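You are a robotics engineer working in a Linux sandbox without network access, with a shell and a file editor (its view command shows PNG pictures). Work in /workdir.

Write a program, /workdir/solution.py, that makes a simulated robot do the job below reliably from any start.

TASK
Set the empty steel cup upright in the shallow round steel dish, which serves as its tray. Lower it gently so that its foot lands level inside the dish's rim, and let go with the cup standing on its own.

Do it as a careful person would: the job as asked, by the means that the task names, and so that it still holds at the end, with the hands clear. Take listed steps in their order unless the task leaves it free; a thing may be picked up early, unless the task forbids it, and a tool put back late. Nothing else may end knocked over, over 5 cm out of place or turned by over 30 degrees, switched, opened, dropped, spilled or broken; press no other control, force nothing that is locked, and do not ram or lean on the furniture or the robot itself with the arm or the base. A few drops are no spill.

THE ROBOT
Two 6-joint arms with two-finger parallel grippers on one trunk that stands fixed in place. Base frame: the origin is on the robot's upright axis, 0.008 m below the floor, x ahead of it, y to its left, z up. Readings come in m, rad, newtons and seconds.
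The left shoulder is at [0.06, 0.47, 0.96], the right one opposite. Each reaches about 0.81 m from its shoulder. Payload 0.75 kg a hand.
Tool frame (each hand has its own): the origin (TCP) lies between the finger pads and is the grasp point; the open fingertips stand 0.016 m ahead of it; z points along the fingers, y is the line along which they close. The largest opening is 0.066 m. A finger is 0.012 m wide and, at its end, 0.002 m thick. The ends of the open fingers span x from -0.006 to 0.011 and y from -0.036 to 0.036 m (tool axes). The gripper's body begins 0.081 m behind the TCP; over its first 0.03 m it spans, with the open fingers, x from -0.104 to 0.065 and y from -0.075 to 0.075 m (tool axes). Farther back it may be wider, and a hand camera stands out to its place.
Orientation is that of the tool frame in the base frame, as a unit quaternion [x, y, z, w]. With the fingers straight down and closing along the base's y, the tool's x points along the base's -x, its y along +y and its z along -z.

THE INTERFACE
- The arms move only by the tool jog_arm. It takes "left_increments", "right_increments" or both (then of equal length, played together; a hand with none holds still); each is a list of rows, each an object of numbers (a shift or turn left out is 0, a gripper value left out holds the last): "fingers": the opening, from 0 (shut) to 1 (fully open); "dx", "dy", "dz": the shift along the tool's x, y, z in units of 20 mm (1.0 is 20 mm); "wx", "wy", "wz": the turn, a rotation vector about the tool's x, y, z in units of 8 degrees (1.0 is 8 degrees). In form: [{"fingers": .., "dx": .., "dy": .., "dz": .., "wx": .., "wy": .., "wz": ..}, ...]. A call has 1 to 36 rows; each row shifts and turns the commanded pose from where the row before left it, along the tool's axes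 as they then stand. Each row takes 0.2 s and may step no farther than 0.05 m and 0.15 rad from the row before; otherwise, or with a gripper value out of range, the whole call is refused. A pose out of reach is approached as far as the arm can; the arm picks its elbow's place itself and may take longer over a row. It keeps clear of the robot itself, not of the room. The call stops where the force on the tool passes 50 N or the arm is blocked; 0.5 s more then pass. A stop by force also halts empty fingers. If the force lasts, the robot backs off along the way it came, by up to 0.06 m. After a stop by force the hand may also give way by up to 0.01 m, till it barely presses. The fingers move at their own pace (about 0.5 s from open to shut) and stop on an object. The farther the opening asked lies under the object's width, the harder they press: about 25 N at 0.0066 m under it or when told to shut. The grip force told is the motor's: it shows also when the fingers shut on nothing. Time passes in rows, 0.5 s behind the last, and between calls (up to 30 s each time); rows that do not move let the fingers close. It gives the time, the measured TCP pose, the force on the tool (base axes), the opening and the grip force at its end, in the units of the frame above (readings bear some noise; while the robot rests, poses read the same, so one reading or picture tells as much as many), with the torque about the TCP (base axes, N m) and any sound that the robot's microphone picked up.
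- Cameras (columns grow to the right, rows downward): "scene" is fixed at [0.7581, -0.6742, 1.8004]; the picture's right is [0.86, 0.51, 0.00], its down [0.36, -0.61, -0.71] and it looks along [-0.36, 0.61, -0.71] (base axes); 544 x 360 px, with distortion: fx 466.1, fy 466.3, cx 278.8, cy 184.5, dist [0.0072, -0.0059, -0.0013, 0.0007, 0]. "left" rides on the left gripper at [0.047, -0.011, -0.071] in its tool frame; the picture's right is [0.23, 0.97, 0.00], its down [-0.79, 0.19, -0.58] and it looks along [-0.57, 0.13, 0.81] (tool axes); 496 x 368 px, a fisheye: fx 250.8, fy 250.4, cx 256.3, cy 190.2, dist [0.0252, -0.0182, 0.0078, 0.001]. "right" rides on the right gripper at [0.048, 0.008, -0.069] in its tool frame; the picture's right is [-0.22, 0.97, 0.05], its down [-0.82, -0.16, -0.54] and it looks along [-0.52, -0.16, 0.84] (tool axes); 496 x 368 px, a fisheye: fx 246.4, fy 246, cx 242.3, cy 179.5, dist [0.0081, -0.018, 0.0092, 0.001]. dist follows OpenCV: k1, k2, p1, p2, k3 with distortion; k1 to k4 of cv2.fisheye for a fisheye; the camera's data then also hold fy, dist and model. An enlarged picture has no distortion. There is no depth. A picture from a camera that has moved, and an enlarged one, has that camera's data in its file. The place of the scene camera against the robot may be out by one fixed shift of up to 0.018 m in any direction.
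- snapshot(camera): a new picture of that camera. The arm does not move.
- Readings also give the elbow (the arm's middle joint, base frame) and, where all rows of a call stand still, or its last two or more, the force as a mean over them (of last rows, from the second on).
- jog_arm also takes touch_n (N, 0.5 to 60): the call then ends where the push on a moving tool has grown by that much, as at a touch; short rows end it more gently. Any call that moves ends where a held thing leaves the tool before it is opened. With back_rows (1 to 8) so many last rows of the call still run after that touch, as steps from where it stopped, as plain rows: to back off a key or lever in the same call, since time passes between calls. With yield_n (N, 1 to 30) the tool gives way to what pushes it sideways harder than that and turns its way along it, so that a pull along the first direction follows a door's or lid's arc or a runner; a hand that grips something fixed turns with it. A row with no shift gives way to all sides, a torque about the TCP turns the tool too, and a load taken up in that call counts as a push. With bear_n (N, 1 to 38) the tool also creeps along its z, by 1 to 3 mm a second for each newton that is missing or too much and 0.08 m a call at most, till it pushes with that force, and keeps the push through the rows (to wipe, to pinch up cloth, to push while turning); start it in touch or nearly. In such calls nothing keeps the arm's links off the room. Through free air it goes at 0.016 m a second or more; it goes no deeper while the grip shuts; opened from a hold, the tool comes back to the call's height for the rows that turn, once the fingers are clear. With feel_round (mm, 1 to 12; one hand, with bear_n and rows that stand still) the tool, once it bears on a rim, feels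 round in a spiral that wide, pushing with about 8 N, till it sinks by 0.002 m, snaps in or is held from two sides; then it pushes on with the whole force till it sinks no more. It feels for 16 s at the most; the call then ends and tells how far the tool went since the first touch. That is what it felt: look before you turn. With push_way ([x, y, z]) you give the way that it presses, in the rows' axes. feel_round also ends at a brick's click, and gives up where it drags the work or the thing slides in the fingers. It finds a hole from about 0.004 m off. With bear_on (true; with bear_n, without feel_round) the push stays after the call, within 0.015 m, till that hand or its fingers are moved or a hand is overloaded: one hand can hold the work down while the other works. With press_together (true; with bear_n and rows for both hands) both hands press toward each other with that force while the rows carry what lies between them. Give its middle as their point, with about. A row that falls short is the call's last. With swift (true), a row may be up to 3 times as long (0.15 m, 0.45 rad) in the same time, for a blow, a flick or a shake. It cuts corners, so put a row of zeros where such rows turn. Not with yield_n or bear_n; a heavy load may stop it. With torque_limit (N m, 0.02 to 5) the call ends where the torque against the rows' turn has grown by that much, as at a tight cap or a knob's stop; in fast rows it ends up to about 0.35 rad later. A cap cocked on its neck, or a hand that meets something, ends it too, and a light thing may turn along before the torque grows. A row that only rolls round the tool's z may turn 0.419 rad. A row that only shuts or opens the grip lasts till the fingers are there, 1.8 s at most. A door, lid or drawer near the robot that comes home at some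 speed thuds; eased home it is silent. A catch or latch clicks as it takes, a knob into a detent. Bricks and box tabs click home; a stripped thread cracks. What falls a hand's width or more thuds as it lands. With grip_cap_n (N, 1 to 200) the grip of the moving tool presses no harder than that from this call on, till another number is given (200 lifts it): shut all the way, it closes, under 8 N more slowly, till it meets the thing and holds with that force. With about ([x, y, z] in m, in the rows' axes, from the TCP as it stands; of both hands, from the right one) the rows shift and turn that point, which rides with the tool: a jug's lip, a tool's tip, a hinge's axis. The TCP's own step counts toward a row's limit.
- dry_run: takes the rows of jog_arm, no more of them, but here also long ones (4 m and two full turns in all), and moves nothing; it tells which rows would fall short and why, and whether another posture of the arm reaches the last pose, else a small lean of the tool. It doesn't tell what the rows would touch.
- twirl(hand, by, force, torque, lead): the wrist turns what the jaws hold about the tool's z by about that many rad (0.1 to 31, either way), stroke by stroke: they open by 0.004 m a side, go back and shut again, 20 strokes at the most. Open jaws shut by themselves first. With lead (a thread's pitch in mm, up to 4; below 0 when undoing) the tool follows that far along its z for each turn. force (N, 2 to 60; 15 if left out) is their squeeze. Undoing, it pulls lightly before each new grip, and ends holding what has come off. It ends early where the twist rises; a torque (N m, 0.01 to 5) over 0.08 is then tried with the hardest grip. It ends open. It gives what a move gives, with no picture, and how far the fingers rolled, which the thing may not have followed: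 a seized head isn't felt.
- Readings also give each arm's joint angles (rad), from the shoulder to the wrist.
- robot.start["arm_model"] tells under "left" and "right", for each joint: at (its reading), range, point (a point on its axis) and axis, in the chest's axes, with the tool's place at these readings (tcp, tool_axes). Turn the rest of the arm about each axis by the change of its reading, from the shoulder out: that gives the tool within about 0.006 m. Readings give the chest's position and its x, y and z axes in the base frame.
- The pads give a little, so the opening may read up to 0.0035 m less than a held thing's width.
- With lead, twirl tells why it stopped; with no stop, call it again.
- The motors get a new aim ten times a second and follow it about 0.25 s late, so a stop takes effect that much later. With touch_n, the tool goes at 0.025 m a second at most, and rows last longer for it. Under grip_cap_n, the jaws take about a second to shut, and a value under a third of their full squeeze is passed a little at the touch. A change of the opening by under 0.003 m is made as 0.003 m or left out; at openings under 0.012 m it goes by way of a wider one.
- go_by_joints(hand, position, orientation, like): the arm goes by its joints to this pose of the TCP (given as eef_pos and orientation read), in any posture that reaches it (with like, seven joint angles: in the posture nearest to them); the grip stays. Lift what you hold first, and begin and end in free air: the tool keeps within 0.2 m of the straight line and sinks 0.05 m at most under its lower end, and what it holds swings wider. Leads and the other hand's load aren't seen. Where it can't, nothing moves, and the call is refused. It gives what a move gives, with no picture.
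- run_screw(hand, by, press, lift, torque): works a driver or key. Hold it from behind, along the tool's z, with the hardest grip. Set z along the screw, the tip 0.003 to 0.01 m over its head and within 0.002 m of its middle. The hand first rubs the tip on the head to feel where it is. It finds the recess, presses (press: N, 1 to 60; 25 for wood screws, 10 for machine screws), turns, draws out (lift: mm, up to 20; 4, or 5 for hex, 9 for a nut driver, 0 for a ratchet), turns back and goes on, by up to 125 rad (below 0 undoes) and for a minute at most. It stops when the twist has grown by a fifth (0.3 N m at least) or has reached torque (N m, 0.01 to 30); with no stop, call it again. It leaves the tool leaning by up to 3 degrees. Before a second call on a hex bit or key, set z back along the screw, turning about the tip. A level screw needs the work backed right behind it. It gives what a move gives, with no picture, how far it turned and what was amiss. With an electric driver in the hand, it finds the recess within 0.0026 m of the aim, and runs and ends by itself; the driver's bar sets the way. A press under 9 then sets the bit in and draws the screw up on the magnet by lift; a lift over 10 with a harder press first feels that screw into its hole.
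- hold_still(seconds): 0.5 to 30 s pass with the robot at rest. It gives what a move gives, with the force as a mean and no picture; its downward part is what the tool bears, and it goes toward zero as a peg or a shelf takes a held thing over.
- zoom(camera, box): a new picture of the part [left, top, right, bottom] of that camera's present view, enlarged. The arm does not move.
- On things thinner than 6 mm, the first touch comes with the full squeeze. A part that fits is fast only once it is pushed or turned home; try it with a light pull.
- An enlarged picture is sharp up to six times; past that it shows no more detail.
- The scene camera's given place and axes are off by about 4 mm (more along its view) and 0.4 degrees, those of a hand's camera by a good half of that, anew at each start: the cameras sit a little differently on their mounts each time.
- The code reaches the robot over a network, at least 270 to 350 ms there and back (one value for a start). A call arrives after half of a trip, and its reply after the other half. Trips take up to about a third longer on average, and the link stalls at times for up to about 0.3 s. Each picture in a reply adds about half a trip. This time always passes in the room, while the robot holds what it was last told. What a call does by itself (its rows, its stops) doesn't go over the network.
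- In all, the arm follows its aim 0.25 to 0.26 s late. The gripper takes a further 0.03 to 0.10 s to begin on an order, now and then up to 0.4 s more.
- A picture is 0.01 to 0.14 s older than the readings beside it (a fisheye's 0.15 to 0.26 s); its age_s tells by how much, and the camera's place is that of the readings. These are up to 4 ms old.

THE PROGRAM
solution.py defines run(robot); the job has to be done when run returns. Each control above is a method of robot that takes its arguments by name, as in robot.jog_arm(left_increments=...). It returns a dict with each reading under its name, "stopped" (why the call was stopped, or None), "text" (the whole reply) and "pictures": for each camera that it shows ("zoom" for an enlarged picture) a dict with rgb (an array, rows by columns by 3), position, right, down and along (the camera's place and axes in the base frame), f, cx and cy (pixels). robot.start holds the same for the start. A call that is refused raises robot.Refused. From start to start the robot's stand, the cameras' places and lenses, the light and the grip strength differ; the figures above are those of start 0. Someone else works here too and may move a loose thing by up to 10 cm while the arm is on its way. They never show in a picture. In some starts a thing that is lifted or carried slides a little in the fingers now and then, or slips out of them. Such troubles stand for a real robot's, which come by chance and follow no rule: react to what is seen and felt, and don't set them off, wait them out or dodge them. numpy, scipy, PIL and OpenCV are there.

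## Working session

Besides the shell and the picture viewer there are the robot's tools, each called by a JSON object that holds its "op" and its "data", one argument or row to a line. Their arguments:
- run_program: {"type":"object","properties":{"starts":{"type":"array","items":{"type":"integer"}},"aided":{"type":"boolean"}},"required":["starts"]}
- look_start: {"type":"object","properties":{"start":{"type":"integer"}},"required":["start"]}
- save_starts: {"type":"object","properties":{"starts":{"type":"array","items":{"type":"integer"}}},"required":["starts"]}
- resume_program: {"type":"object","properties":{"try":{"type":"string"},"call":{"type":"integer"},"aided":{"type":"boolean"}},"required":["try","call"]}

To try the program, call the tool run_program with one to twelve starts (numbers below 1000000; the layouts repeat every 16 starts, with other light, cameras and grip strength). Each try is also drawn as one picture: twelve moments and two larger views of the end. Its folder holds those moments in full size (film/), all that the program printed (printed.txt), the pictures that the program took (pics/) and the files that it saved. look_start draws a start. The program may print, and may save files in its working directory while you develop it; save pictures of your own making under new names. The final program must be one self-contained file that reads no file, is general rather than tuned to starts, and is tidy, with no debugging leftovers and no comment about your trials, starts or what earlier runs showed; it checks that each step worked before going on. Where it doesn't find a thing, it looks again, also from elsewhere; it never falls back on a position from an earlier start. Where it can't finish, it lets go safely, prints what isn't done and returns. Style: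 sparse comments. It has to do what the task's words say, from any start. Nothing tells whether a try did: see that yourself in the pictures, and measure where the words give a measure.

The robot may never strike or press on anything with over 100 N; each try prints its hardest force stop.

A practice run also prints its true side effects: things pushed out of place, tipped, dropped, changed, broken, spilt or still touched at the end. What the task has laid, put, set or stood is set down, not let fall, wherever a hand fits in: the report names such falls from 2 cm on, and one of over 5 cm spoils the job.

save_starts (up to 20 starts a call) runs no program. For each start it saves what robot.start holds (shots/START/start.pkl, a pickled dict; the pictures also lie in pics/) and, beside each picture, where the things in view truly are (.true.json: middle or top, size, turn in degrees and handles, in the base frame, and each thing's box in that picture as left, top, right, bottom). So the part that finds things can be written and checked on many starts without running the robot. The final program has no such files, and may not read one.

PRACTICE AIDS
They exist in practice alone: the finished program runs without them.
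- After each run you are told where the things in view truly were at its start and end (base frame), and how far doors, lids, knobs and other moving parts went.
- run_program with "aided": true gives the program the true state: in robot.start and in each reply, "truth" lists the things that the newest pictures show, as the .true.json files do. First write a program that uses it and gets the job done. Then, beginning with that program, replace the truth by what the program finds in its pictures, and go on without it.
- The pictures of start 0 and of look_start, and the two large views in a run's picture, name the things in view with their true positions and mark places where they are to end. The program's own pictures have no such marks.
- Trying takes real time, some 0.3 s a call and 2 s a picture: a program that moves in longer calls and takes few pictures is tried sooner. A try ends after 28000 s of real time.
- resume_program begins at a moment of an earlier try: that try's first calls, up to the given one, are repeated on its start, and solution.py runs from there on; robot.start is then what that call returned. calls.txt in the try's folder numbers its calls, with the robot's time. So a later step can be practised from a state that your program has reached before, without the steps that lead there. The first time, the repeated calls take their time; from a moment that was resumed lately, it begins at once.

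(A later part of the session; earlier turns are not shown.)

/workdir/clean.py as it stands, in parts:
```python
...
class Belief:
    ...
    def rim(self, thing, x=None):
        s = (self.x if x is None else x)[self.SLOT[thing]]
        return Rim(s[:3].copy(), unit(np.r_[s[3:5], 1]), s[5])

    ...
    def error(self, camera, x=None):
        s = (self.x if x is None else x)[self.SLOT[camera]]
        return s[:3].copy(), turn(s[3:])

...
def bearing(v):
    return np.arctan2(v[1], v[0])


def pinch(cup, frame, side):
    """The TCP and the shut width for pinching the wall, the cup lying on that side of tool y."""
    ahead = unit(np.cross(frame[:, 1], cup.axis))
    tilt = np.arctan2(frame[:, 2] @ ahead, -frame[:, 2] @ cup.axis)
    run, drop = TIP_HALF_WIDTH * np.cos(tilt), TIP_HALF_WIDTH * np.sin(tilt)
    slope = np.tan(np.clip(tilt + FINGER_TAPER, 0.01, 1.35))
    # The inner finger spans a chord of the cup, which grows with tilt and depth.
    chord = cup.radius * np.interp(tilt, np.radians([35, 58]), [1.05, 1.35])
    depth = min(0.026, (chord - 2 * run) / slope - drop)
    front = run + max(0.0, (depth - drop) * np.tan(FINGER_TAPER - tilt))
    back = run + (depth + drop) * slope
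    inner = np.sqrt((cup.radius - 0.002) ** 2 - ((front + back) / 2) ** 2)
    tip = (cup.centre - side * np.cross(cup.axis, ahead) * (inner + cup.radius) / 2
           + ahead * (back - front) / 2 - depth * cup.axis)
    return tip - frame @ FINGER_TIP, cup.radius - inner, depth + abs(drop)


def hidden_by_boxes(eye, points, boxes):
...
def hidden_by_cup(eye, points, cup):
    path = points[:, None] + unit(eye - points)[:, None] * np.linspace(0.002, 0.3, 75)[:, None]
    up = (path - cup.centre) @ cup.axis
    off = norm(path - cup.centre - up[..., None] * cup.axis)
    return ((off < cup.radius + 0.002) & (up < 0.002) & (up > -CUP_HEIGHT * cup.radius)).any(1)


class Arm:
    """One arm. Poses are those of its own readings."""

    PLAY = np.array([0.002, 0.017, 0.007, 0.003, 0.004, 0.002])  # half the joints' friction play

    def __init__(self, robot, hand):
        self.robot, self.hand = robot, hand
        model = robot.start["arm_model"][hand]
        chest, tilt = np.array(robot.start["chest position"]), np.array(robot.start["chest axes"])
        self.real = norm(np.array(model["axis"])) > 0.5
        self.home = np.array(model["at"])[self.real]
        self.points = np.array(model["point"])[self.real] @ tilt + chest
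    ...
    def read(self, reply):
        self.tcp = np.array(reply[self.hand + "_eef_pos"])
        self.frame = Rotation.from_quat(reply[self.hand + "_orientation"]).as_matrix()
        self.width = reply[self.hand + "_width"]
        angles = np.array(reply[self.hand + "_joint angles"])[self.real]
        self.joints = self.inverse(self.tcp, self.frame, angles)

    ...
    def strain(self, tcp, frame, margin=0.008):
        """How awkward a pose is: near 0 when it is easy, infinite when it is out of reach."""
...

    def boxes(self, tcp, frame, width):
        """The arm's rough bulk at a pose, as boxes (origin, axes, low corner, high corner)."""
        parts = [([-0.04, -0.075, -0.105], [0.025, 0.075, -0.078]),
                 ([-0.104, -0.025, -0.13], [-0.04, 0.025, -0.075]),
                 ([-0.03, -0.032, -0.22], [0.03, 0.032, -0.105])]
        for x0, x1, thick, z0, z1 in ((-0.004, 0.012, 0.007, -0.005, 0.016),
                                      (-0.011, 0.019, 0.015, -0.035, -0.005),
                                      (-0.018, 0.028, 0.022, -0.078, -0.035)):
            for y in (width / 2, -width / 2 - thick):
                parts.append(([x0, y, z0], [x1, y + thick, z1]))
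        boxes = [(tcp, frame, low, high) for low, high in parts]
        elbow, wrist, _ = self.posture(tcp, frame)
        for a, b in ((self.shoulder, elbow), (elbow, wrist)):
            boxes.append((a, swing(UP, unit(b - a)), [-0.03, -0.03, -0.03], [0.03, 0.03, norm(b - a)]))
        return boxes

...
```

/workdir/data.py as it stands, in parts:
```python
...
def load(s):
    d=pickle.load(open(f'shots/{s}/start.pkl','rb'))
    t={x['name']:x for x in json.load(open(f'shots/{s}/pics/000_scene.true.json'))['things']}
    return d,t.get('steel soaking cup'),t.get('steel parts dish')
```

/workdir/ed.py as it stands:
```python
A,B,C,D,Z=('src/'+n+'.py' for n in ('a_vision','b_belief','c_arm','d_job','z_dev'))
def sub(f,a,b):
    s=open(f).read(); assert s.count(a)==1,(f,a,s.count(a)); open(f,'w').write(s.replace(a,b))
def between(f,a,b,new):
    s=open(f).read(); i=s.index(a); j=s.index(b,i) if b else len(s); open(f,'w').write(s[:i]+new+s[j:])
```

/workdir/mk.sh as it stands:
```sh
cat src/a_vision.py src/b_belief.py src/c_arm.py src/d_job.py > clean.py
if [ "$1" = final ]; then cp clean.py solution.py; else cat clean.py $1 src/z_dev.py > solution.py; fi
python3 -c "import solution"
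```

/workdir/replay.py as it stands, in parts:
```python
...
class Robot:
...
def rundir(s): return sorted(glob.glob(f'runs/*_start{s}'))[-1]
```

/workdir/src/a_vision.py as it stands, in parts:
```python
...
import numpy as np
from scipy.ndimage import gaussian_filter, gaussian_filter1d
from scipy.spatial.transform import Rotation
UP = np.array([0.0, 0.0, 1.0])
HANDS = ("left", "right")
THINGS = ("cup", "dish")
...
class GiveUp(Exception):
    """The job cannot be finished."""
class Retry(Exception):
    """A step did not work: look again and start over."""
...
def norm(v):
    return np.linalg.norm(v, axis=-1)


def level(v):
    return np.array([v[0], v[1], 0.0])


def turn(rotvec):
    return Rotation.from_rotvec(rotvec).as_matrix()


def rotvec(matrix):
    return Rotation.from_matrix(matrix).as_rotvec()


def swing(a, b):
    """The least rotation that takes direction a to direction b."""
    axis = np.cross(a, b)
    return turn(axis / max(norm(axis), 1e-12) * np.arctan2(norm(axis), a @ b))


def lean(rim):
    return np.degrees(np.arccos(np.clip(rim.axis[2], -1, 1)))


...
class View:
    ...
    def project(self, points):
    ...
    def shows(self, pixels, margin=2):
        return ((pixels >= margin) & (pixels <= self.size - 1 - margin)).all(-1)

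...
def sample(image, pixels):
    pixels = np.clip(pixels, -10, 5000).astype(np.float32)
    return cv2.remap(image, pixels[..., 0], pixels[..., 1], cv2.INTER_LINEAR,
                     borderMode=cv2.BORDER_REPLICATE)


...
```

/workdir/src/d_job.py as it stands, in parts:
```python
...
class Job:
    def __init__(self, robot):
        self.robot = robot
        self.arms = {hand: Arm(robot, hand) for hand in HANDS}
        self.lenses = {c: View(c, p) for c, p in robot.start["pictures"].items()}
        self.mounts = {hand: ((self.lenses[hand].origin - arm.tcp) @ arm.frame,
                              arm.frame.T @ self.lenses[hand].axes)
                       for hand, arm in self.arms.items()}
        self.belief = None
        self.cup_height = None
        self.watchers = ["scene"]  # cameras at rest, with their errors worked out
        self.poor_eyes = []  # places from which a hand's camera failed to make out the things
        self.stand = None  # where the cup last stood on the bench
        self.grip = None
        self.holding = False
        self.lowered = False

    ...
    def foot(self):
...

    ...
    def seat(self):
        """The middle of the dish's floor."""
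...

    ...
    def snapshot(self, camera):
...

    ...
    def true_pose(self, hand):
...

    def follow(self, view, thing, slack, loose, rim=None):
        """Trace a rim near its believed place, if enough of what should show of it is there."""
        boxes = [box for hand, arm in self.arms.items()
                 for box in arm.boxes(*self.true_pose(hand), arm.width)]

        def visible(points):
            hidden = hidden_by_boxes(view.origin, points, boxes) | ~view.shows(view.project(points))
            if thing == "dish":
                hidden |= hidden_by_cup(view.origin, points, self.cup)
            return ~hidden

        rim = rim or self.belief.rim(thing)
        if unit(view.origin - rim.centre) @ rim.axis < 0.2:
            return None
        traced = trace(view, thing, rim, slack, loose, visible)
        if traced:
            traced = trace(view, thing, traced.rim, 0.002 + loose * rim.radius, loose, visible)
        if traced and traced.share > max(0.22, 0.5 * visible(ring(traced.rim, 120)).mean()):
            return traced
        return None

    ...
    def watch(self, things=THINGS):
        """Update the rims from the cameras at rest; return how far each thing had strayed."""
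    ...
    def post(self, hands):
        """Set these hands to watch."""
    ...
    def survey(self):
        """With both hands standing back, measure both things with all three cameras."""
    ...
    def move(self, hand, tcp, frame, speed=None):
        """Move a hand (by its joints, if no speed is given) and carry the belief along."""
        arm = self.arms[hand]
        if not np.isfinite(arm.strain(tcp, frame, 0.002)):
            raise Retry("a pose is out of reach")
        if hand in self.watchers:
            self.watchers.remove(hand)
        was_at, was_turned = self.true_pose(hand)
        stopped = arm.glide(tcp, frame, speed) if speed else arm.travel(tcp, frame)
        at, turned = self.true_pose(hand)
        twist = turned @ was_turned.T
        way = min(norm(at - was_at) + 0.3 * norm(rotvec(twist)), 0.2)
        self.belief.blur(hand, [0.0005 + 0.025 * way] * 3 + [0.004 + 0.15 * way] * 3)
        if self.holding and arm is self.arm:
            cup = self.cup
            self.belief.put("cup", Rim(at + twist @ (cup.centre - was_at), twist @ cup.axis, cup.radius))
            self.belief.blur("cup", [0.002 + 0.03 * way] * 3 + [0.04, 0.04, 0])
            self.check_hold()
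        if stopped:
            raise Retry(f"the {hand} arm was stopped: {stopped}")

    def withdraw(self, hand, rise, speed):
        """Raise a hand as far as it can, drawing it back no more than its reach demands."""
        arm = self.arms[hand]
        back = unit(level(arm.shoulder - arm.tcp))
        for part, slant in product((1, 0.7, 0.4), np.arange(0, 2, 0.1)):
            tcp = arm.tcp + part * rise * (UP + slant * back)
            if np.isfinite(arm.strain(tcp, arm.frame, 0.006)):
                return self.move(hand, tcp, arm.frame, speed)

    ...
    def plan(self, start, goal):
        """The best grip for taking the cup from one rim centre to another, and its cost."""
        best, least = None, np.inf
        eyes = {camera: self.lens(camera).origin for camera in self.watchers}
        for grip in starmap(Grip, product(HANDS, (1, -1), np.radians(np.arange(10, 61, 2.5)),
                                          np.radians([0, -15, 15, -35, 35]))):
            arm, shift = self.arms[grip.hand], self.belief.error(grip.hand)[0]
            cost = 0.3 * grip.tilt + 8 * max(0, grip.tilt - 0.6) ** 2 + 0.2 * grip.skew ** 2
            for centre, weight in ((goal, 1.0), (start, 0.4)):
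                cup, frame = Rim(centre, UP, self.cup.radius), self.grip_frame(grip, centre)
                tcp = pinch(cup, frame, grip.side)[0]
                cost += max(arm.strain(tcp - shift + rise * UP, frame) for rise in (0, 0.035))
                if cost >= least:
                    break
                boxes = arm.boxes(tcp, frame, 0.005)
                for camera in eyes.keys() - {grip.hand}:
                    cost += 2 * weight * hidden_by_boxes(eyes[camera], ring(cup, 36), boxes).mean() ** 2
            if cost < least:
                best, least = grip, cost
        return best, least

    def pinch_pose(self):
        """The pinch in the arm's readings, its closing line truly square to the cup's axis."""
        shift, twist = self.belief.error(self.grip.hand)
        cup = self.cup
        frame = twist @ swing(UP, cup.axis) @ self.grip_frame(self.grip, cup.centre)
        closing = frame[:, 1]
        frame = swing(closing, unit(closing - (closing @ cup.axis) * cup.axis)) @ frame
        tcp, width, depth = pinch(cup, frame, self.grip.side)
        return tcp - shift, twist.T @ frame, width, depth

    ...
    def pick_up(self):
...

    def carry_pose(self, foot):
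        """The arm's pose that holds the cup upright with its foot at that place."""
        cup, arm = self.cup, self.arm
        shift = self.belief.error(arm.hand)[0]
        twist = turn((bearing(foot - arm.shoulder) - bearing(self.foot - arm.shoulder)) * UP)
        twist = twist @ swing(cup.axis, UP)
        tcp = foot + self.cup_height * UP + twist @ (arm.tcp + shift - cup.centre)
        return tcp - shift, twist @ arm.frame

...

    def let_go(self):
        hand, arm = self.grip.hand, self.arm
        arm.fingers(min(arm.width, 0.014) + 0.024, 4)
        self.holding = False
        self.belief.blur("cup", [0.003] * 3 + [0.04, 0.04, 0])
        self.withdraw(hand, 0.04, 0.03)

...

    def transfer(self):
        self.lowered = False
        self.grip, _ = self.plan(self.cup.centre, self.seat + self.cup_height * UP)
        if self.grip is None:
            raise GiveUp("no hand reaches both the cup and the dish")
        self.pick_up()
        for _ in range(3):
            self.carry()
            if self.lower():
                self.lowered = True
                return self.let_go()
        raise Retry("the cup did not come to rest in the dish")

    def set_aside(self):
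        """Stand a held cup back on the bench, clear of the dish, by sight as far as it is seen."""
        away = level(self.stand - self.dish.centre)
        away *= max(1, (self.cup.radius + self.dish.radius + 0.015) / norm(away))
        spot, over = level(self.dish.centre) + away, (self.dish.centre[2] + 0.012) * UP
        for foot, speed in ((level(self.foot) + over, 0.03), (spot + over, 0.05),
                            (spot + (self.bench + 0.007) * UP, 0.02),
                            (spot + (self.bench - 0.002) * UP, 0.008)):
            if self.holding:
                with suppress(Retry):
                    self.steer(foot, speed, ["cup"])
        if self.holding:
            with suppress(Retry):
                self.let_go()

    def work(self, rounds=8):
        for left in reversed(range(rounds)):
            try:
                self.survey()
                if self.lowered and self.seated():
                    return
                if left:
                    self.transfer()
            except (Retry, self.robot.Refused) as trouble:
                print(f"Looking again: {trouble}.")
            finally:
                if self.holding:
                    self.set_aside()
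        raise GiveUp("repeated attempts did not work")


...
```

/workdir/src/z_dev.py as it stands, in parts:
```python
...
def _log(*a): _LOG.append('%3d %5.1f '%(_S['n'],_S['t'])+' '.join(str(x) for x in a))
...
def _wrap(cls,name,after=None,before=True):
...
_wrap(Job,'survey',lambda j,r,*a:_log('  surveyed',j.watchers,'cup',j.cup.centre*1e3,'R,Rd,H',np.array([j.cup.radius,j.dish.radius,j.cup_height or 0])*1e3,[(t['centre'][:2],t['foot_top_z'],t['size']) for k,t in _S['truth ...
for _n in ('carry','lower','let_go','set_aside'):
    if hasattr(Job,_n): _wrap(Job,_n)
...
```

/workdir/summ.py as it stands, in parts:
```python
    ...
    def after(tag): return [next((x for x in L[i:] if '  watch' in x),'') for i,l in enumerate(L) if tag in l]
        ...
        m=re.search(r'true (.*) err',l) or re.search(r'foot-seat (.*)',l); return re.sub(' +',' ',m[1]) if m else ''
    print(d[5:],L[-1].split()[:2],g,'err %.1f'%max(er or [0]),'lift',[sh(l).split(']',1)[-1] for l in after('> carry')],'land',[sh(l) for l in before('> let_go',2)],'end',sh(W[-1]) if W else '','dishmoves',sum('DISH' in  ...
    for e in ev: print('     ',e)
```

{"op": "run_program", "data": {
  "starts": [2],
  "aided": true
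}}

```text
start 2: the program ran to its end; ended at 507 s after 398 calls; force stops 0; side effects: none; picture: runs/016_start2/film.png
truly, at the start (base frame, m): steel soaking cup middle [0.371, -0.08, 0.993], turned -87.0 degrees; steel parts dish middle [0.374, 0.088, 0.964], turned -108.0 degrees; yellow pencil middle [0.622, -0.295, 0.96], turned 10.0 degrees; router bit holder middle [0.672, 0.109, 0.973], turned -30.0 degrees
truly, at the end (base frame, m): steel soaking cup middle [0.422, -0.144, 0.993], turned -7.0 degrees; steel parts dish middle [0.374, 0.088, 0.964], turned -108.0 degrees
truly, parts that move: screwdriver chuck turns from 0 (shut) to 360 (open) degrees: -0 at the start, -0 to -0 on the way, -0 at the end; knurled collet nut turns from 0 (shut) to 180 (open) degrees: 0 at the start, 0 to 0 on the way, 0 at the end; torque setting sleeve turns from 0 (shut) to 1800 (open) degrees: 0 at the start, 0 to 0 on the way, 0 at the end; right bench drawer slides from 0 (shut) to 400 (open) mm: 0 at the start, 0 to 0 on the way, 0 at the end; pen button slides from 0 (shut) to 5 (open) mm: -0 at the start, -0 to -0 on the way, -0 at the end
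35 26 200 something was moved
35 14 200 w3.1 p1 s-0 d15 a7 | w3.1 p0 s-1 d15 a7 | w3.1 p0 s-1 d15 a7
35 26 10 w6.4 p-0 s-0 d27 a12 | w3.7 p-19 s1 d27 a3 | w3.7 p-19 s1 d26 a3
50 8 200 w4.6 p-2 s-3 d12 a12 | w3.3 p-7 s-3 d12 a8 | w3.3 p-7 s-3 d12 a8
50 12 200 w5.3 p-0 s0 d13 a14 | w4.6 p-1 s1 d13 a11 | w4.6 p-2 s1 d13 a11
50 17 200 w8.8 p-0 s-1 d18 a18 | w3.1 p-17 s-3 d17 a6 | w3.1 p-18 s-3 d17 a6
50 12 10 w6.2 p-0 s-1 d14 a14 | w5.5 p-3 s2 d14 a11 | w5.5 p-3 s2 d14 a11
50 22 200 w10.3 p-1 s-1 d21 a21 | w3.5 p-21 s-3 d21 a7 | w3.5 p-20 s-3 d22 a7
20 26 200 w2.9 p0 s0 d28 a6 | w2.9 p-0 s1 d27 a6 | w2.9 p-0 s1 d28 a6
60 8 200 a pose is out of reach
```

```bash
cd /workdir && cat > t_play.py <<'E'
import glob,pickle,numpy as np,sys
np.set_printoptions(precision=1,suppress=True,linewidth=170)
allr=[]
for d in sorted(glob.glob('runs/01[1-9]_*')):
    J=np.array(pickle.load(open(d+'/joints.pkl','rb')))
    if len(J)<8: continue
    des,act,df,P,sp=J.transpose(1,0,2)
    true=P-(act-des)/np.where(abs(df)>1.9,df,np.nan)
    true[abs(des)<.01]=np.nan
    print(d[5:],np.nanmedian(true,0)*1e3,np.nanstd(true,0)*1e3, 'same-flank rms',np.sqrt(np.nanmean(np.where(abs(df)<.01,act-des,np.nan)**2,0))*1e3)
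    allr.append(np.c_[true,sp[:,0]])
a=np.vstack(allr)
for lo,hi in((0,.02),(.02,.05),(.05,.1),(.1,.15),(.15,.3)):
    m=(a[:,6]>lo)&(a[:,6]<=hi); print(lo,m.sum(),np.nanmedian(a[m,:6],0)*1e3,np.nanstd(a[m,:6],0)*1e3)
E
python3 -W ignore t_play.py
```

```text
011_start1 [ nan 19.4  4.5  0.8  0.3  0.7] [nan 3.9 2.8 1.8 3.5 1.5] same-flank rms [2.4 3.6 8.  3.8 7.2 2.6]
011_start4 [-0.7 18.1  7.8 -0.6  3.7 -2.9] [0.  3.6 4.  1.5 1.8 2.5] same-flank rms [2.3 8.8 3.1 6.6 5.9 8.8]
011_start8 [ 2.7 18.7  4.3 -3.3  0.7 -1.3] [0.  5.3 2.7 0.  1.8 7.2] same-flank rms [2.  2.8 3.5 5.1 4.6 6. ]
013_start5 [ 3.7 18.1  4.7  0.7  3.2 -1.1] [0.  1.3 2.7 0.  2.3 0. ] same-flank rms [1.6 4.8 7.8 5.5 7.5 5.3]
014_start11 [ 3.8 20.2  7.6  3.2  1.4  1.8] [0.2 5.7 0.9 0.2 2.5 2.3] same-flank rms [2.4 1.6 2.8 5.4 3.5 6.1]
014_start2 [ 3.5 18.8  8.   2.4  0.7  2.3] [1.6 4.8 6.  2.9 4.7 3.1] same-flank rms [ 2.3  7.9 11.4  4.1  8.   6.3]
014_start3 [ 3.7 18.6  7.8  1.7  3.1  2.9] [0.  4.5 1.6 1.8 1.8 1.6] same-flank rms [2.2 4.3 3.7 3.2 6.  4.2]
014_start7 [ nan 17.6  6.4  1.3  2.5 -0.6] [nan 4.6 1.  1.8 1.6 0. ] same-flank rms [2.6 4.5 3.1 5.6 3.1 5.6]
014_start9 [ 4.5 19.   6.3  0.9  0.6  2.3] [0.  2.3 3.5 0.  3.5 1.1] same-flank rms [ 1.5  6.6 10.7  2.3  8.8  3.5]
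015_start2 [ 2.5 16.5  9.7  2.   5.3  3.7] [0.2 2.8 1.4 3.9 3.9 4.6] same-flank rms [ 6.9  1.1  3.9 13.6  3.7 17.8]
016_start2 [ 1.4 18.3  9.1  3.3  4.2  2.9] [1.2 2.6 2.3 8.5 2.8 8.9] same-flank rms [2.9 3.4 5.5 7.1 6.4 7.7]
0 24 [ nan 20.4  4.3 -2.3  0.3  0.7] [nan 3.6 5.6 0.9 4.3 2.7]
0.02 44 [ 3.6 18.5  7.2  2.4  2.5  1.6] [1.2 5.3 5.4 2.5 4.  2.7]
0.05 51 [ 2.8 19.5  7.8  0.8  3.4  2.9] [0.9 3.7 3.7 2.2 3.1 1.7]
0.1 54 [ 2.3 18.7  8.7  1.9  2.2  3.8] [1.2 3.7 2.2 2.5 2.7 3.1]
0.15 128 [ 2.5 17.8  8.3  2.7  3.6  2.1] [2.  2.9 2.4 7.5 2.7 7.2]
```

```bash
cd /workdir && python3 - <<'E'
from ed import *
sub(C,'[0.002, 0.017, 0.007, 0.003, 0.004, 0.002]','[0.003, 0.018, 0.0075, 0.002, 0.0025, 0.002]')
sub(C,'''    # The inner finger spans a chord of the cup, which grows with tilt and depth.
    chord = cup.radius * np.interp(tilt, np.radians([35, 58]), [1.05, 1.35])
    depth = min(0.026, (chord - 2 * run) / slope - drop)
''','''    # The inner finger spans a chord that grows with tilt and depth; on a long one the cup pivots.
    depth = np.interp(np.degrees(tilt), [18, 35, 50, 62], [0.026, 0.016, 0.0115, 0.008])
''')
sub(D,"        self.stand = None  # where the cup last stood on the bench\n","        self.poor_grips = []\n        self.stand = None  # a free place for the cup on the bench\n")
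sub(D,'np.arange(10, 61, 2.5)','np.arange(10, 63, 2.5)')
sub(D,'''+ 0.2 * grip.skew ** 2
''','''+ 0.2 * grip.skew ** 2
            cost += sum(0.4 for poor in self.poor_grips
                        if poor.hand == grip.hand and grip.tilt < poor.tilt + 0.06)
''')
sub(D,'''    def pinch_pose(self):''','''    def relay_spot(self):
        """Bare bench where the arm near the cup can leave it for the arm near the dish, or None."""
        cup, dish, cell = self.cup, self.dish, 0.005
        steps = np.arange(-0.22, 0.22, cell)
        grid = np.stack(np.broadcast_arrays(steps[:, None], steps[None, :], self.bench), -1)
        grid += level(cup.centre + dish.centre) / 2
        points = grid.reshape(-1, 3)
        bare, taken = np.zeros((2, len(points)), bool)
        for camera in self.watchers:
            view = self.snapshot(camera)
            seen = self.visible(view, points) & ~hidden_by_cup(view.origin, points, cup)
            wood, red = (sample(image, view.project(grid)).ravel() for image in (view.wood(), view.rgb[..., 0]))
            wood = (wood > 0.5) & (red > 0.55 * np.median(red[wood > 0.5]))
            bare |= seen & wood
            taken |= seen & ~wood
        free = median_filter((bare & ~taken).reshape(grid.shape[:2]), 3).ravel()
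        free |= norm(level(points - self.foot)) < cup.radius + 0.008
        room = distance_transform_edt(np.pad(free.reshape(grid.shape[:2]), 1))[1:-1, 1:-1].ravel() * cell
        room = np.minimum(room, norm(level(points - dish.centre)) - dish.radius) - cup.radius
        shoulders = np.array([arm.shoulder[:2] for arm in self.arms.values()])
        needed = max(norm(shoulders - rim.centre[:2]).min() for rim in (cup, dish))
        reach = np.maximum(norm(points[:, None, :2] - shoulders).max(1), needed)
        cost = reach - 0.3 * np.minimum(room, 0.04) + 0.1 * norm(points - self.foot)
        spots = np.flatnonzero(room > 0.018)
        return points[spots[cost[spots].argmin()]] if len(spots) else None

    def pinch_pose(self):''')
between(D,'    def follow(self','        rim = rim or self.belief.rim(thing)','''    def visible(self, view, points):
        boxes = [box for hand, arm in self.arms.items()
                 for box in arm.boxes(*self.true_pose(hand), arm.width)]
        return view.shows(view.project(points)) & ~hidden_by_boxes(view.origin, points, boxes)

    def follow(self, view, thing, slack, loose):
        """Trace a rim near its believed place, if enough of what should show of it is there."""
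        def visible(points):
            behind = hidden_by_cup(view.origin, points, self.cup) & (thing == "dish")
            return self.visible(view, points) & ~behind

''')
sub(D,'rim = rim or self.belief.rim(thing)','rim = self.belief.rim(thing)')
between(D,'    def carry_pose(self','    def let_go','''    def carry_pose(self, foot, righted=1.0):
        """The arm's pose that has the cup's foot at that place and that share of its lean undone."""
        cup, arm = self.cup, self.arm
        shift = self.belief.error(arm.hand)[0]
        twist = turn((bearing(foot - arm.shoulder) - bearing(self.foot - arm.shoulder)) * UP)
        twist = twist @ turn(righted * rotvec(swing(cup.axis, UP)))
        return foot + twist @ (arm.tcp + shift - self.foot) - shift, twist @ arm.frame

    def steer(self, foot, speed, things=THINGS):
        for righted in np.arange(1, -0.3, -0.2):
            pose = self.carry_pose(foot, righted)
            if self.arm.reaches(*pose):
                break
        self.move(self.grip.hand, *pose, speed)
        return self.watch(things)

    def lift(self):
        start = self.foot
        self.steer(level(start) + (max(self.dish.centre[2], start[2]) + 0.012) * UP, 0.03)
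        if self.foot[2] < start[2] + 0.003:
            raise Retry("the cup did not come up with the fingers")

    def carry(self):
        """Bring the cup over the dish, its foot just clear of the rim."""
        goal = self.seat
        for _ in range(14):
            if not self.arm.reaches(*self.carry_pose(self.seat + 0.005 * UP)):
                self.poor_grips.append(self.grip)
                raise Retry("this grip cannot hold the cup level over the dish")
            if norm(self.seat - goal) > 0.02:
                goal = self.seat
                self.post([hand for hand in HANDS if hand != self.grip.hand])
            way = level(self.seat - self.foot)
            if norm(way) < 0.004:
                return
            height = self.dish.centre[2] + 0.012 + self.cup.radius * norm(level(self.cup.axis))
            if self.foot[2] < height - 0.006 or lean(self.cup) > 12:
                way = np.zeros(3)
            self.steer(level(self.foot) + way / (norm(way) // 0.07 + 1) + height * UP, 0.05)
        raise Retry("the cup could not be brought over the dish")

    def lower(self):
        """Let the cup down by stages, centred and level, until the dish bears it."""
        stalls = 0
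        for _ in range(20):
            miss, tilt = self.foot - self.seat, lean(self.cup)
            gap, off = miss[2], norm(level(miss))
            if off > 0.012:
                return False
            if gap < 0.0035 and off < 0.0025 and tilt < 1.5:
                aim = level(miss) + min(gap - 0.002, -0.0005) * UP
            elif off < 0.0015 + 0.15 * gap and tilt < 1 + 60 * gap:
                aim = 0.25 * level(miss) + max(0.55 * gap - 0.002, 0.002) * UP
            else:
                aim = 0.2 * level(miss) + max(0.9 * gap - 0.0005, 0.004) * UP
            self.steer(self.seat + aim, 0.02 if aim[2] > 0.005 else 0.008)
            now = self.foot[2] - self.seat[2]
            stalls = stalls + 1 if aim[2] < 0 and gap - now < 0.35 * (gap - aim[2]) else 0
            if stalls >= (1 if now < 0.001 else 2):
                return norm(level(self.foot - self.seat)) < 0.006
        return False

''')
between(D,'    def transfer(self):','    def work','''    def transfer(self):
        """Take the cup to the dish or, if that is too far for one arm, to where the other can."""
        self.lowered = False
        goal = self.seat + self.cup_height * UP
        self.grip, cost = self.plan(self.cup.centre, goal)
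        spot = self.relay_spot() if cost > 1.3 else None
        if spot is not None and norm(spot - self.foot) > 0.03:
            first, first_cost = self.plan(self.cup.centre, spot + self.cup_height * UP)
            if max(first_cost, self.plan(spot + self.cup_height * UP, goal)[1]) + 0.5 < cost:
                self.grip = first
                self.pick_up()
                self.lift()
                self.stand = spot
                return self.set_aside()
        if self.grip is None:
            raise GiveUp("they are out of the arms' reach")
        self.pick_up()
        self.lift()
        for _ in range(3):
            self.carry()
            if self.lower():
                self.lowered = True
                return self.let_go()
        raise Retry("the cup did not come to rest in the dish")

    def set_aside(self):
        """Stand a held cup on the bench, clear of the dish, by sight as far as it is seen."""
        for _ in range(12):
            away = level(self.stand - self.dish.centre)
            away *= max(1, (self.cup.radius + self.dish.radius + 0.015) / norm(away))
            way = level(self.dish.centre + away - self.foot)
            gap, over = self.foot[2] - self.bench, self.foot[2] - self.dish.centre[2]
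            if norm(way) > 0.012:
                step = way / (norm(way) // 0.07 + 1) * (over > 0.005) + (0.012 - over) * UP
            else:
                step = -max(0.7 * gap if gap > 0.01 else gap + 0.001, 0.003) * UP
            with suppress(Retry, self.robot.Refused):
                self.steer(self.foot + step, np.clip(norm(step), 0.008, 0.05), ["cup"])
            now = self.foot[2] - self.bench
            if not self.holding or (norm(way) <= 0.012 and now < 0.005 and gap - now < 0.001) or now < -0.004:
                break
        if self.holding:
            with suppress(Retry, self.robot.Refused):
                self.let_go()

''')
sub(C,'''    def boxes(self''','''    def reaches(self, tcp, frame):
        return np.isfinite(self.strain(tcp, frame, 0.003))

    def boxes(self''')
sub(D,'if not np.isfinite(arm.strain(tcp, frame, 0.002)):','if not arm.reaches(tcp, frame):')
sub(D,'if np.isfinite(arm.strain(tcp, arm.frame, 0.006)):','if arm.reaches(tcp, arm.frame):')
sub(A,'import gaussian_filter, gaussian_filter1d','import distance_transform_edt, gaussian_filter, gaussian_filter1d, median_filter')
sub(Z,"for _n in ('carry',","_wrap(Job,'plan',lambda j,r,*a:_log('  plan',r[0] and (r[0][:2],np.degrees(r[0][2:])),'%.2f'%r[1]),False)\n_wrap(Job,'relay_spot',lambda j,r:_log('  spot',r is not None and r*1e3),False)\nfor _n in ('lift','carry',")
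sub('summ.py',"after('> carry')","after('> lift')")
E
sh mk.sh
```

```text
(no output)
```

{"op": "run_program", "data": {
  "starts": [6],
  "aided": true
}}

```text
start 6: the program ran to its end; ended at 20 s after 23 calls; force stops 0; side effects: none; picture: runs/017_start6/film.png
truly, at the start (base frame, m): steel soaking cup middle [0.551, -0.133, 1.01], turned -111.0 degrees; steel parts dish middle [0.572, 0.047, 0.98], turned -78.0 degrees; long ground wire middle [0.633, -0.712, 0.973], turned -179.0 degrees; medium ground wire middle [0.645, -0.681, 0.973], turned 177.0 degrees; short ground wire middle [0.656, -0.65, 0.973], turned 174.0 degrees
truly, at the end (base frame, m): steel soaking cup middle [0.551, -0.133, 1.01], turned -111.0 degrees; steel parts dish middle [0.572, 0.047, 0.98], turned -78.0 degrees
e. The requested array has an inhomogeneous shape after 1 dimensions. The detected shape was (3,) + inhomogeneous part.
```

```bash
cd /workdir && python3 summ.py; grep -E "plan|spot" $(ls -d runs/*_start6 | tail -1)/log.txt
```

```text
017_start6 [] [] err 1.7 lift [] land [] end [ -21 -180 30] tilt 0/0 dishmoves 0 rej 0
      23 Traceback (most recent call last):
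      ValueError: an array element with a sequence. The requested array has an inhomogeneous shape after 1 dimension
 20  10.0   plan None inf
    spot = self.relay_spot() if cost > 1.3 else None
  File "solution.py", line 937, in relay_spot
```

```bash
cd /workdir && tail -12 runs/017_start6/log.txt | cut -c1-170
```

```text
           ~~~~~~~~~~~~~~~^^
  File "solution.py", line 1171, in f
    try: r=o(s,*a,**k)
           ~^^^^^^^^^^
  File "solution.py", line 937, in relay_spot
    free |= norm(level(points - self.foot)) < cup.radius + 0.008
                 ~~~~~^^^^^^^^^^^^^^^^^^^^
  File "solution.py", line 51, in level
    return np.array([v[0], v[1], 0.0])
           ~~~~~~~~^^^^^^^^^^^^^^^^^^^
ValueError: setting an array element with a sequence. The requested array has an inhomogeneous shape after 1 dimensions. The detected shape was (3,) + inhomogeneous part.
```

```bash
cd /workdir && python3 - <<'E'
from ed import *
s=open(A).read()
if 'np.array([v[0], v[1], 0.0])' in s: sub(A,'return np.array([v[0], v[1], 0.0])','return v * (1 - UP)')
E
grep -n -A1 "^def level" src/a_vision.py; sh mk.sh; cat > t_rp.py <<'E'
import sys,time,replay,clean,numpy as np
np.set_printoptions(precision=3,suppress=True)
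r=replay.Robot(replay.rundir(sys.argv[1])); j=clean.Job(r)
j.survey(); t=time.time(); sp=j.relay_spot(); print(sp,j.foot,j.seat,time.time()-t)
H=j.cup_height*clean.UP
for a,b in((j.cup.centre,sp+H),(sp+H,j.seat+H)):
    t=time.time(); g,c=j.plan(a,b); print(g and (g[:2],np.degrees(g[2:])),c,time.time()-t)
E
python3 t_rp.py 6
```

```text
50:def level(v):
51-    return v * (1 - UP)
[ 0.495 -0.035  0.967] [ 0.555 -0.135  0.967] [0.575 0.045 0.971] 0.19169259071350098
(('right', 1), array([ 37.5, -15. ])) 0.7219631208539994 0.1874840259552002
(('left', -1), array([50.,  0.])) 1.1040683881374396 0.13515043258666992
```

{"op": "run_program", "data": {
  "starts": [6],
  "aided": true
}}

```text
start 6: the program ran to its end; ended at 179 s after 164 calls; force stops 0; side effects: none; picture: runs/018_start6/film.png
truly, at the start (base frame, m): steel soaking cup middle [0.551, -0.133, 1.01], turned -111.0 degrees; steel parts dish middle [0.572, 0.047, 0.98], turned -78.0 degrees; long ground wire middle [0.633, -0.712, 0.973], turned -179.0 degrees; medium ground wire middle [0.645, -0.681, 0.973], turned 177.0 degrees; short ground wire middle [0.656, -0.65, 0.973], turned 174.0 degrees
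truly, at the end (base frame, m): steel soaking cup middle [0.573, 0.042, 1.015], turned -66.0 degrees; steel parts dish middle [0.573, 0.044, 0.98], turned -79.0 degrees
truly, parts that move: torque setting sleeve turns from 0 (shut) to 1800 (open) degrees: 0 at the start, 0 to 0 on the way, 0 at the end; right bench drawer slides from 0 (shut) to 410 (open) mm: 0 at the start, 0 to 0 on the way, 0 at the end; pen button slides from 0 (shut) to 5 (open) mm: -0 at the start, -0 to -0 on the way, -0 at the end; screwdriver chuck turns from 0 (shut) to 360 (open) degrees: -0 at the start, -0 to -0 on the way, -0 at the end; knurled collet nut turns from 0 (shut) to 180 (open) degrees: 0 at the start, 0 to 0 on the way, 0 at the end
Looking again: the cup is not in the fingers.
The cup stands on its own in the dish.
```

```bash
cd /workdir && python3 summ.py; grep -E "plan|spot" $(ls -d runs/*_start6 | tail -1)/log.txt
```

```text
018_start6 ['164', '175.6'] ['right 1 [ 37.5 -15. ]', 'left -1 [50.  0.]', 'left -1 [50.  0.]'] err 1.8 lift [' tilt 1/0', ' tilt 4/0', ' tilt 2/0'] land ['[-79 -82 31] tilt 1/0', '[ 0 0 35] tilt 0/0'] end [ 0 -2 35] tilt 0/0 dishmoves 2 rej 0
      103 STOPPED stopped in row 8 (left hand): the held thing left the tool; the commanded pose is now the measured
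      104 !! carry Retry the cup is not in the fingers
 20   9.9   plan None inf
 23   9.9   spot [495.  -34.9 966.9]
 23   9.9   plan (('right', 1), array([ 37.5, -15. ])) 0.72
 23   9.9   plan (('left', -1), array([50.,  0.])) 1.11
 77  70.6   plan (('left', -1), array([50.,  0.])) 1.09
114 118.3   plan (('left', -1), array([50.,  0.])) 1.09
```

```bash
cd /workdir && cat > lg.sh <<'E'
d=$(ls -d runs/*_start$1 | tail -1)
awk -v a=$2 -v b=$3 '$1>=a && $1<=b' $d/log.txt | sed 's/  */ /g; s/\[ /[/g; s/ F \[[^]]*\]//; s/foot-seat //' | cut -c1-${4:-175}
E
sh lg.sh 6 46 66 | sed 's/[a-z][a-z]:[0-9.]*\/[0-9.]* //g'; echo; sh lg.sh 6 92 114| sed 's/[a-z][a-z]:[0-9.]*\/[0-9.]* //g'; echo; sh lg.sh 6 138 164| sed 's/[a-z][a-z]:[0-9.]*\/[0-9.]* //g'
```

```text
 47 45.8 watch [-45.7 -130.4 26.5] lean [-0. 0.3] | true [-47 -131 62] tilt 0/0 err [1.3 0.8 0.2]
 48 49.3 move r [507. -61. 1083.] miss [0.6 0.3 -0.2] [-0.3 0. -0.1] w 4.5 spare 37
 50 49.3 watch [-79.3 -80. 26.4] lean [0.1 0.3] | true [-80 -80 62] tilt 0/0 err [0.8 0.2 0.1]
 51 52.9 move r [507. -61. 1058.] miss [0. 0.4 -4.1] [-0.2 0.3 0.4] w 4.5 spare 50
 53 52.9 watch [-78.9 -80.6 1. ] lean [0.1 0.2] | true [-79 -81 36] tilt 0/0 err [0.2 0.5 0.7]
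 54 56.0 move r [507. -63. 1053.] miss [0.1 -1.4 1. ] [0.2 -0.2 -0.2] w 4.5 spare 55
 56 56.0 watch [-77.9 -81.6 -4.3] lean [-0.2 -0.2] | true [-79 -82 31] tilt 1/0 err [0.9 0.3 0.4]
 57 58.8 move r [507. -63. 1053.] miss [-0.2 -0.5 2.9] [0.4 -0.2 -0.2] w 4.3 spare 56
 59 58.8 watch [-77.9 -81.4 -4.3] lean [-0.2 -0.5] | true [-79 -82 31] tilt 1/0 err [1. 0.3 0.5]
 59 58.8 > let_go
 60 61.5 fingers 28.3
 61 64.2 move r [508. -64. 1093.] miss [0.8 -0.9 0.6] [-0.1 -0.2 -0. ] w 28.3 spare 37
 61 64.2 > survey
 62 66.5 move r [500. -67. 1164.] miss [-2.6 1.4 0.5] [0.1 0. -0.2] w 28.3 spare 4
 64 69.4 move r [344. -205. 1265.] miss [5.8 6.3 -10.6] [-1.1 1.1 -0.1] w 28.3 spare 66
 65 70.6 fingers 66.0

 92 93.3 watch [-77.6 -81.3 -4.9] lean [0.1 -0. ] | true [-79 -82 30] tilt 0/0 err [1.5 0.7 0.8]
 93 95.9 move l [523. -12. 1054.] miss [1.3 1.3 0.3] [-0.4 -0.2 0.3] w 32.0 spare 46
 94 98.0 fingers 4.0
 94 98.0 grip left -1 [50. 0.] w,depth [6.4 15.5]
 94 98.0 > lift
 95 100.5 move l [524. -10. 1087.] miss [1. 1.1 2.1] [-0.2 -0.5 0.3] w 3.5 spare 34
 99 100.5 watch [-67.1 -88.8 29.5] lean [-1.4 4.1] | true [-69 -86 65] tilt 4/0 err [0.8 0.1 0.1]
 99 100.5 > carry
100 105.2 move l [556. 29. 1088.] miss [-1.4 -1.3 -0.6] [0.3 0.2 -0.7] w 3.5 spare 23
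102 105.2 watch [-35.7 -45.1 28.6] lean [0. -0.4] | true [-36 -46 64] tilt 1/0 err [0.4 0.6 0.3]
103 109.2 STOPPED stopped in row 8 (left hand): the held thing left the tool; the commanded pose is now the measured one
103 109.2 move l [589. 76. 1085.] miss [0.5 -0.4 -1.2] [-0.2 0.2 0.1] w 0.0 spare 29
104 111.7 move l [593. 74. 1113.] miss [3.4 -1.6 -12. ] [0.7 0.5 0.3] w 0.0 spare 10
104 111.7 !! carry Retry the cup is not in the fingers
104 111.7 > survey
105 114.0 move l [560. 94. 1177.] miss [-1.5 -3.5 -1.1] [0.2 0.6 -0.4] w 0.0 spare 5
107 116.8 move l [418. 187. 1212.] miss [6.9 -5.9 -15.1] [1. 1.3 0.1] w 0.0 spare 60
108 118.3 fingers 66.0
110 118.3 watch [-2.2 1.3 -1.1] lean [0.2 0.3] | true [-2 2 35] tilt 0/0 err [0. -0.4 -0.4] DISH [0.572, 0.044, 0.98]
111 118.3 take left shift [3.6 -1.3 -2.2] turn [-1.1 1.3 1.9]
114 118.3 watch [-2. 1.4 -1. ] lean [0.1 0.2] | true [-2 2 35] tilt 0/0 err [0.1 -0.5 -0.3]
114 118.3 surveyed ['scene', 'right', 'left'] cup [572. 43.1 1056.1] R,Rd,H [39.2 48.3 81.9] [([0.57, 0.046], [0.975, 1.054], [0.08, 0.078, 0.079])]
114 118.3 plan (('left', -1), array([50., 0.])) 1.09
114 118.3 > pick_up

138 152.0 move l [591. 73. 1059.] miss [0.2 0.9 -0.3] [-0.4 -0.2 0.1] w 4.0 spare 46
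140 152.0 watch [0.9 -0.5 1.7] lean [-0.4 0.7] | true [0 0 37] tilt 1/0 err [0.6 -0. 0.5]
141 155.0 move l [591. 73. 1062.] miss [-0.4 1.1 4.3] [-0.1 -0.7 0.1] w 4.0 spare 45
143 155.0 watch [0.7 0.6 3.8] lean [-0.4 -0.1] | true [0 0 39] tilt 1/0 err [0.4 0.5 0.6]
144 157.9 move l [592. 72. 1060.] miss [0.3 -0.3 0.3] [-0.3 0.3 -0.1] w 4.0 spare 44
146 157.9 watch [0.7 -0.9 2.3] lean [0. 0.6] | true [0 -1 38] tilt 1/0 err [0.8 0.5 0.1]
147 160.8 move l [592. 72. 1058.] miss [-0. 0.7 0.4] [0.4 -0. 0.1] w 3.7 spare 43
149 160.8 watch [0.6 -0.1 -0.5] lean [0.1 -0.3] | true [0 0 35] tilt 0/0 err [0.6 -0.3 0.2]
150 163.7 move l [592. 72. 1057.] miss [-0. -1.1 1.1] [-0.2 0.1 0. ] w 3.7 spare 44
152 163.7 watch [0.5 -1.7 -0.9] lean [0.2 0.4] | true [0 -2 35] tilt 0/0 err [0.7 0.6 -0.2]
152 163.7 > let_go
153 166.6 fingers 27.5
154 169.2 move l [591. 72. 1097.] miss [-0.6 1.6 4. ] [0.2 -0.3 0.1] w 27.5 spare 28
154 169.2 > survey
155 171.6 move l [580. 81. 1167.] miss [0.1 0.6 0.5] [-0.1 -0. 0.1] w 27.5 spare 4
157 174.3 move l [420. 184. 1215.] miss [7.4 -6.2 -15.1] [1. 1.3 0.2] w 27.5 spare 56
158 175.6 fingers 65.5
160 175.6 watch [0.7 -1.9 -1.1] lean [0.1 0.3] | true [0 -2 35] tilt 0/0 err [0.8 0.3 -0.4]
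161 175.6 take left shift [2.2 -2.1 -1.4] turn [-1.1 1.2 2.4]
164 175.6 watch [0.7 -1.9 -1.1] lean [0.1 0.2] | true [0 -2 35] tilt 0/0 err [0.8 0.3 -0.3]
164 175.6 surveyed ['scene', 'right', 'left'] cup [575.3 39.9 1056.8] R,Rd,H [39.1 48.3 81.9] [([0.573, 0.042], [0.975, 1.054], [0.08, 0.078, 0.079])]
```

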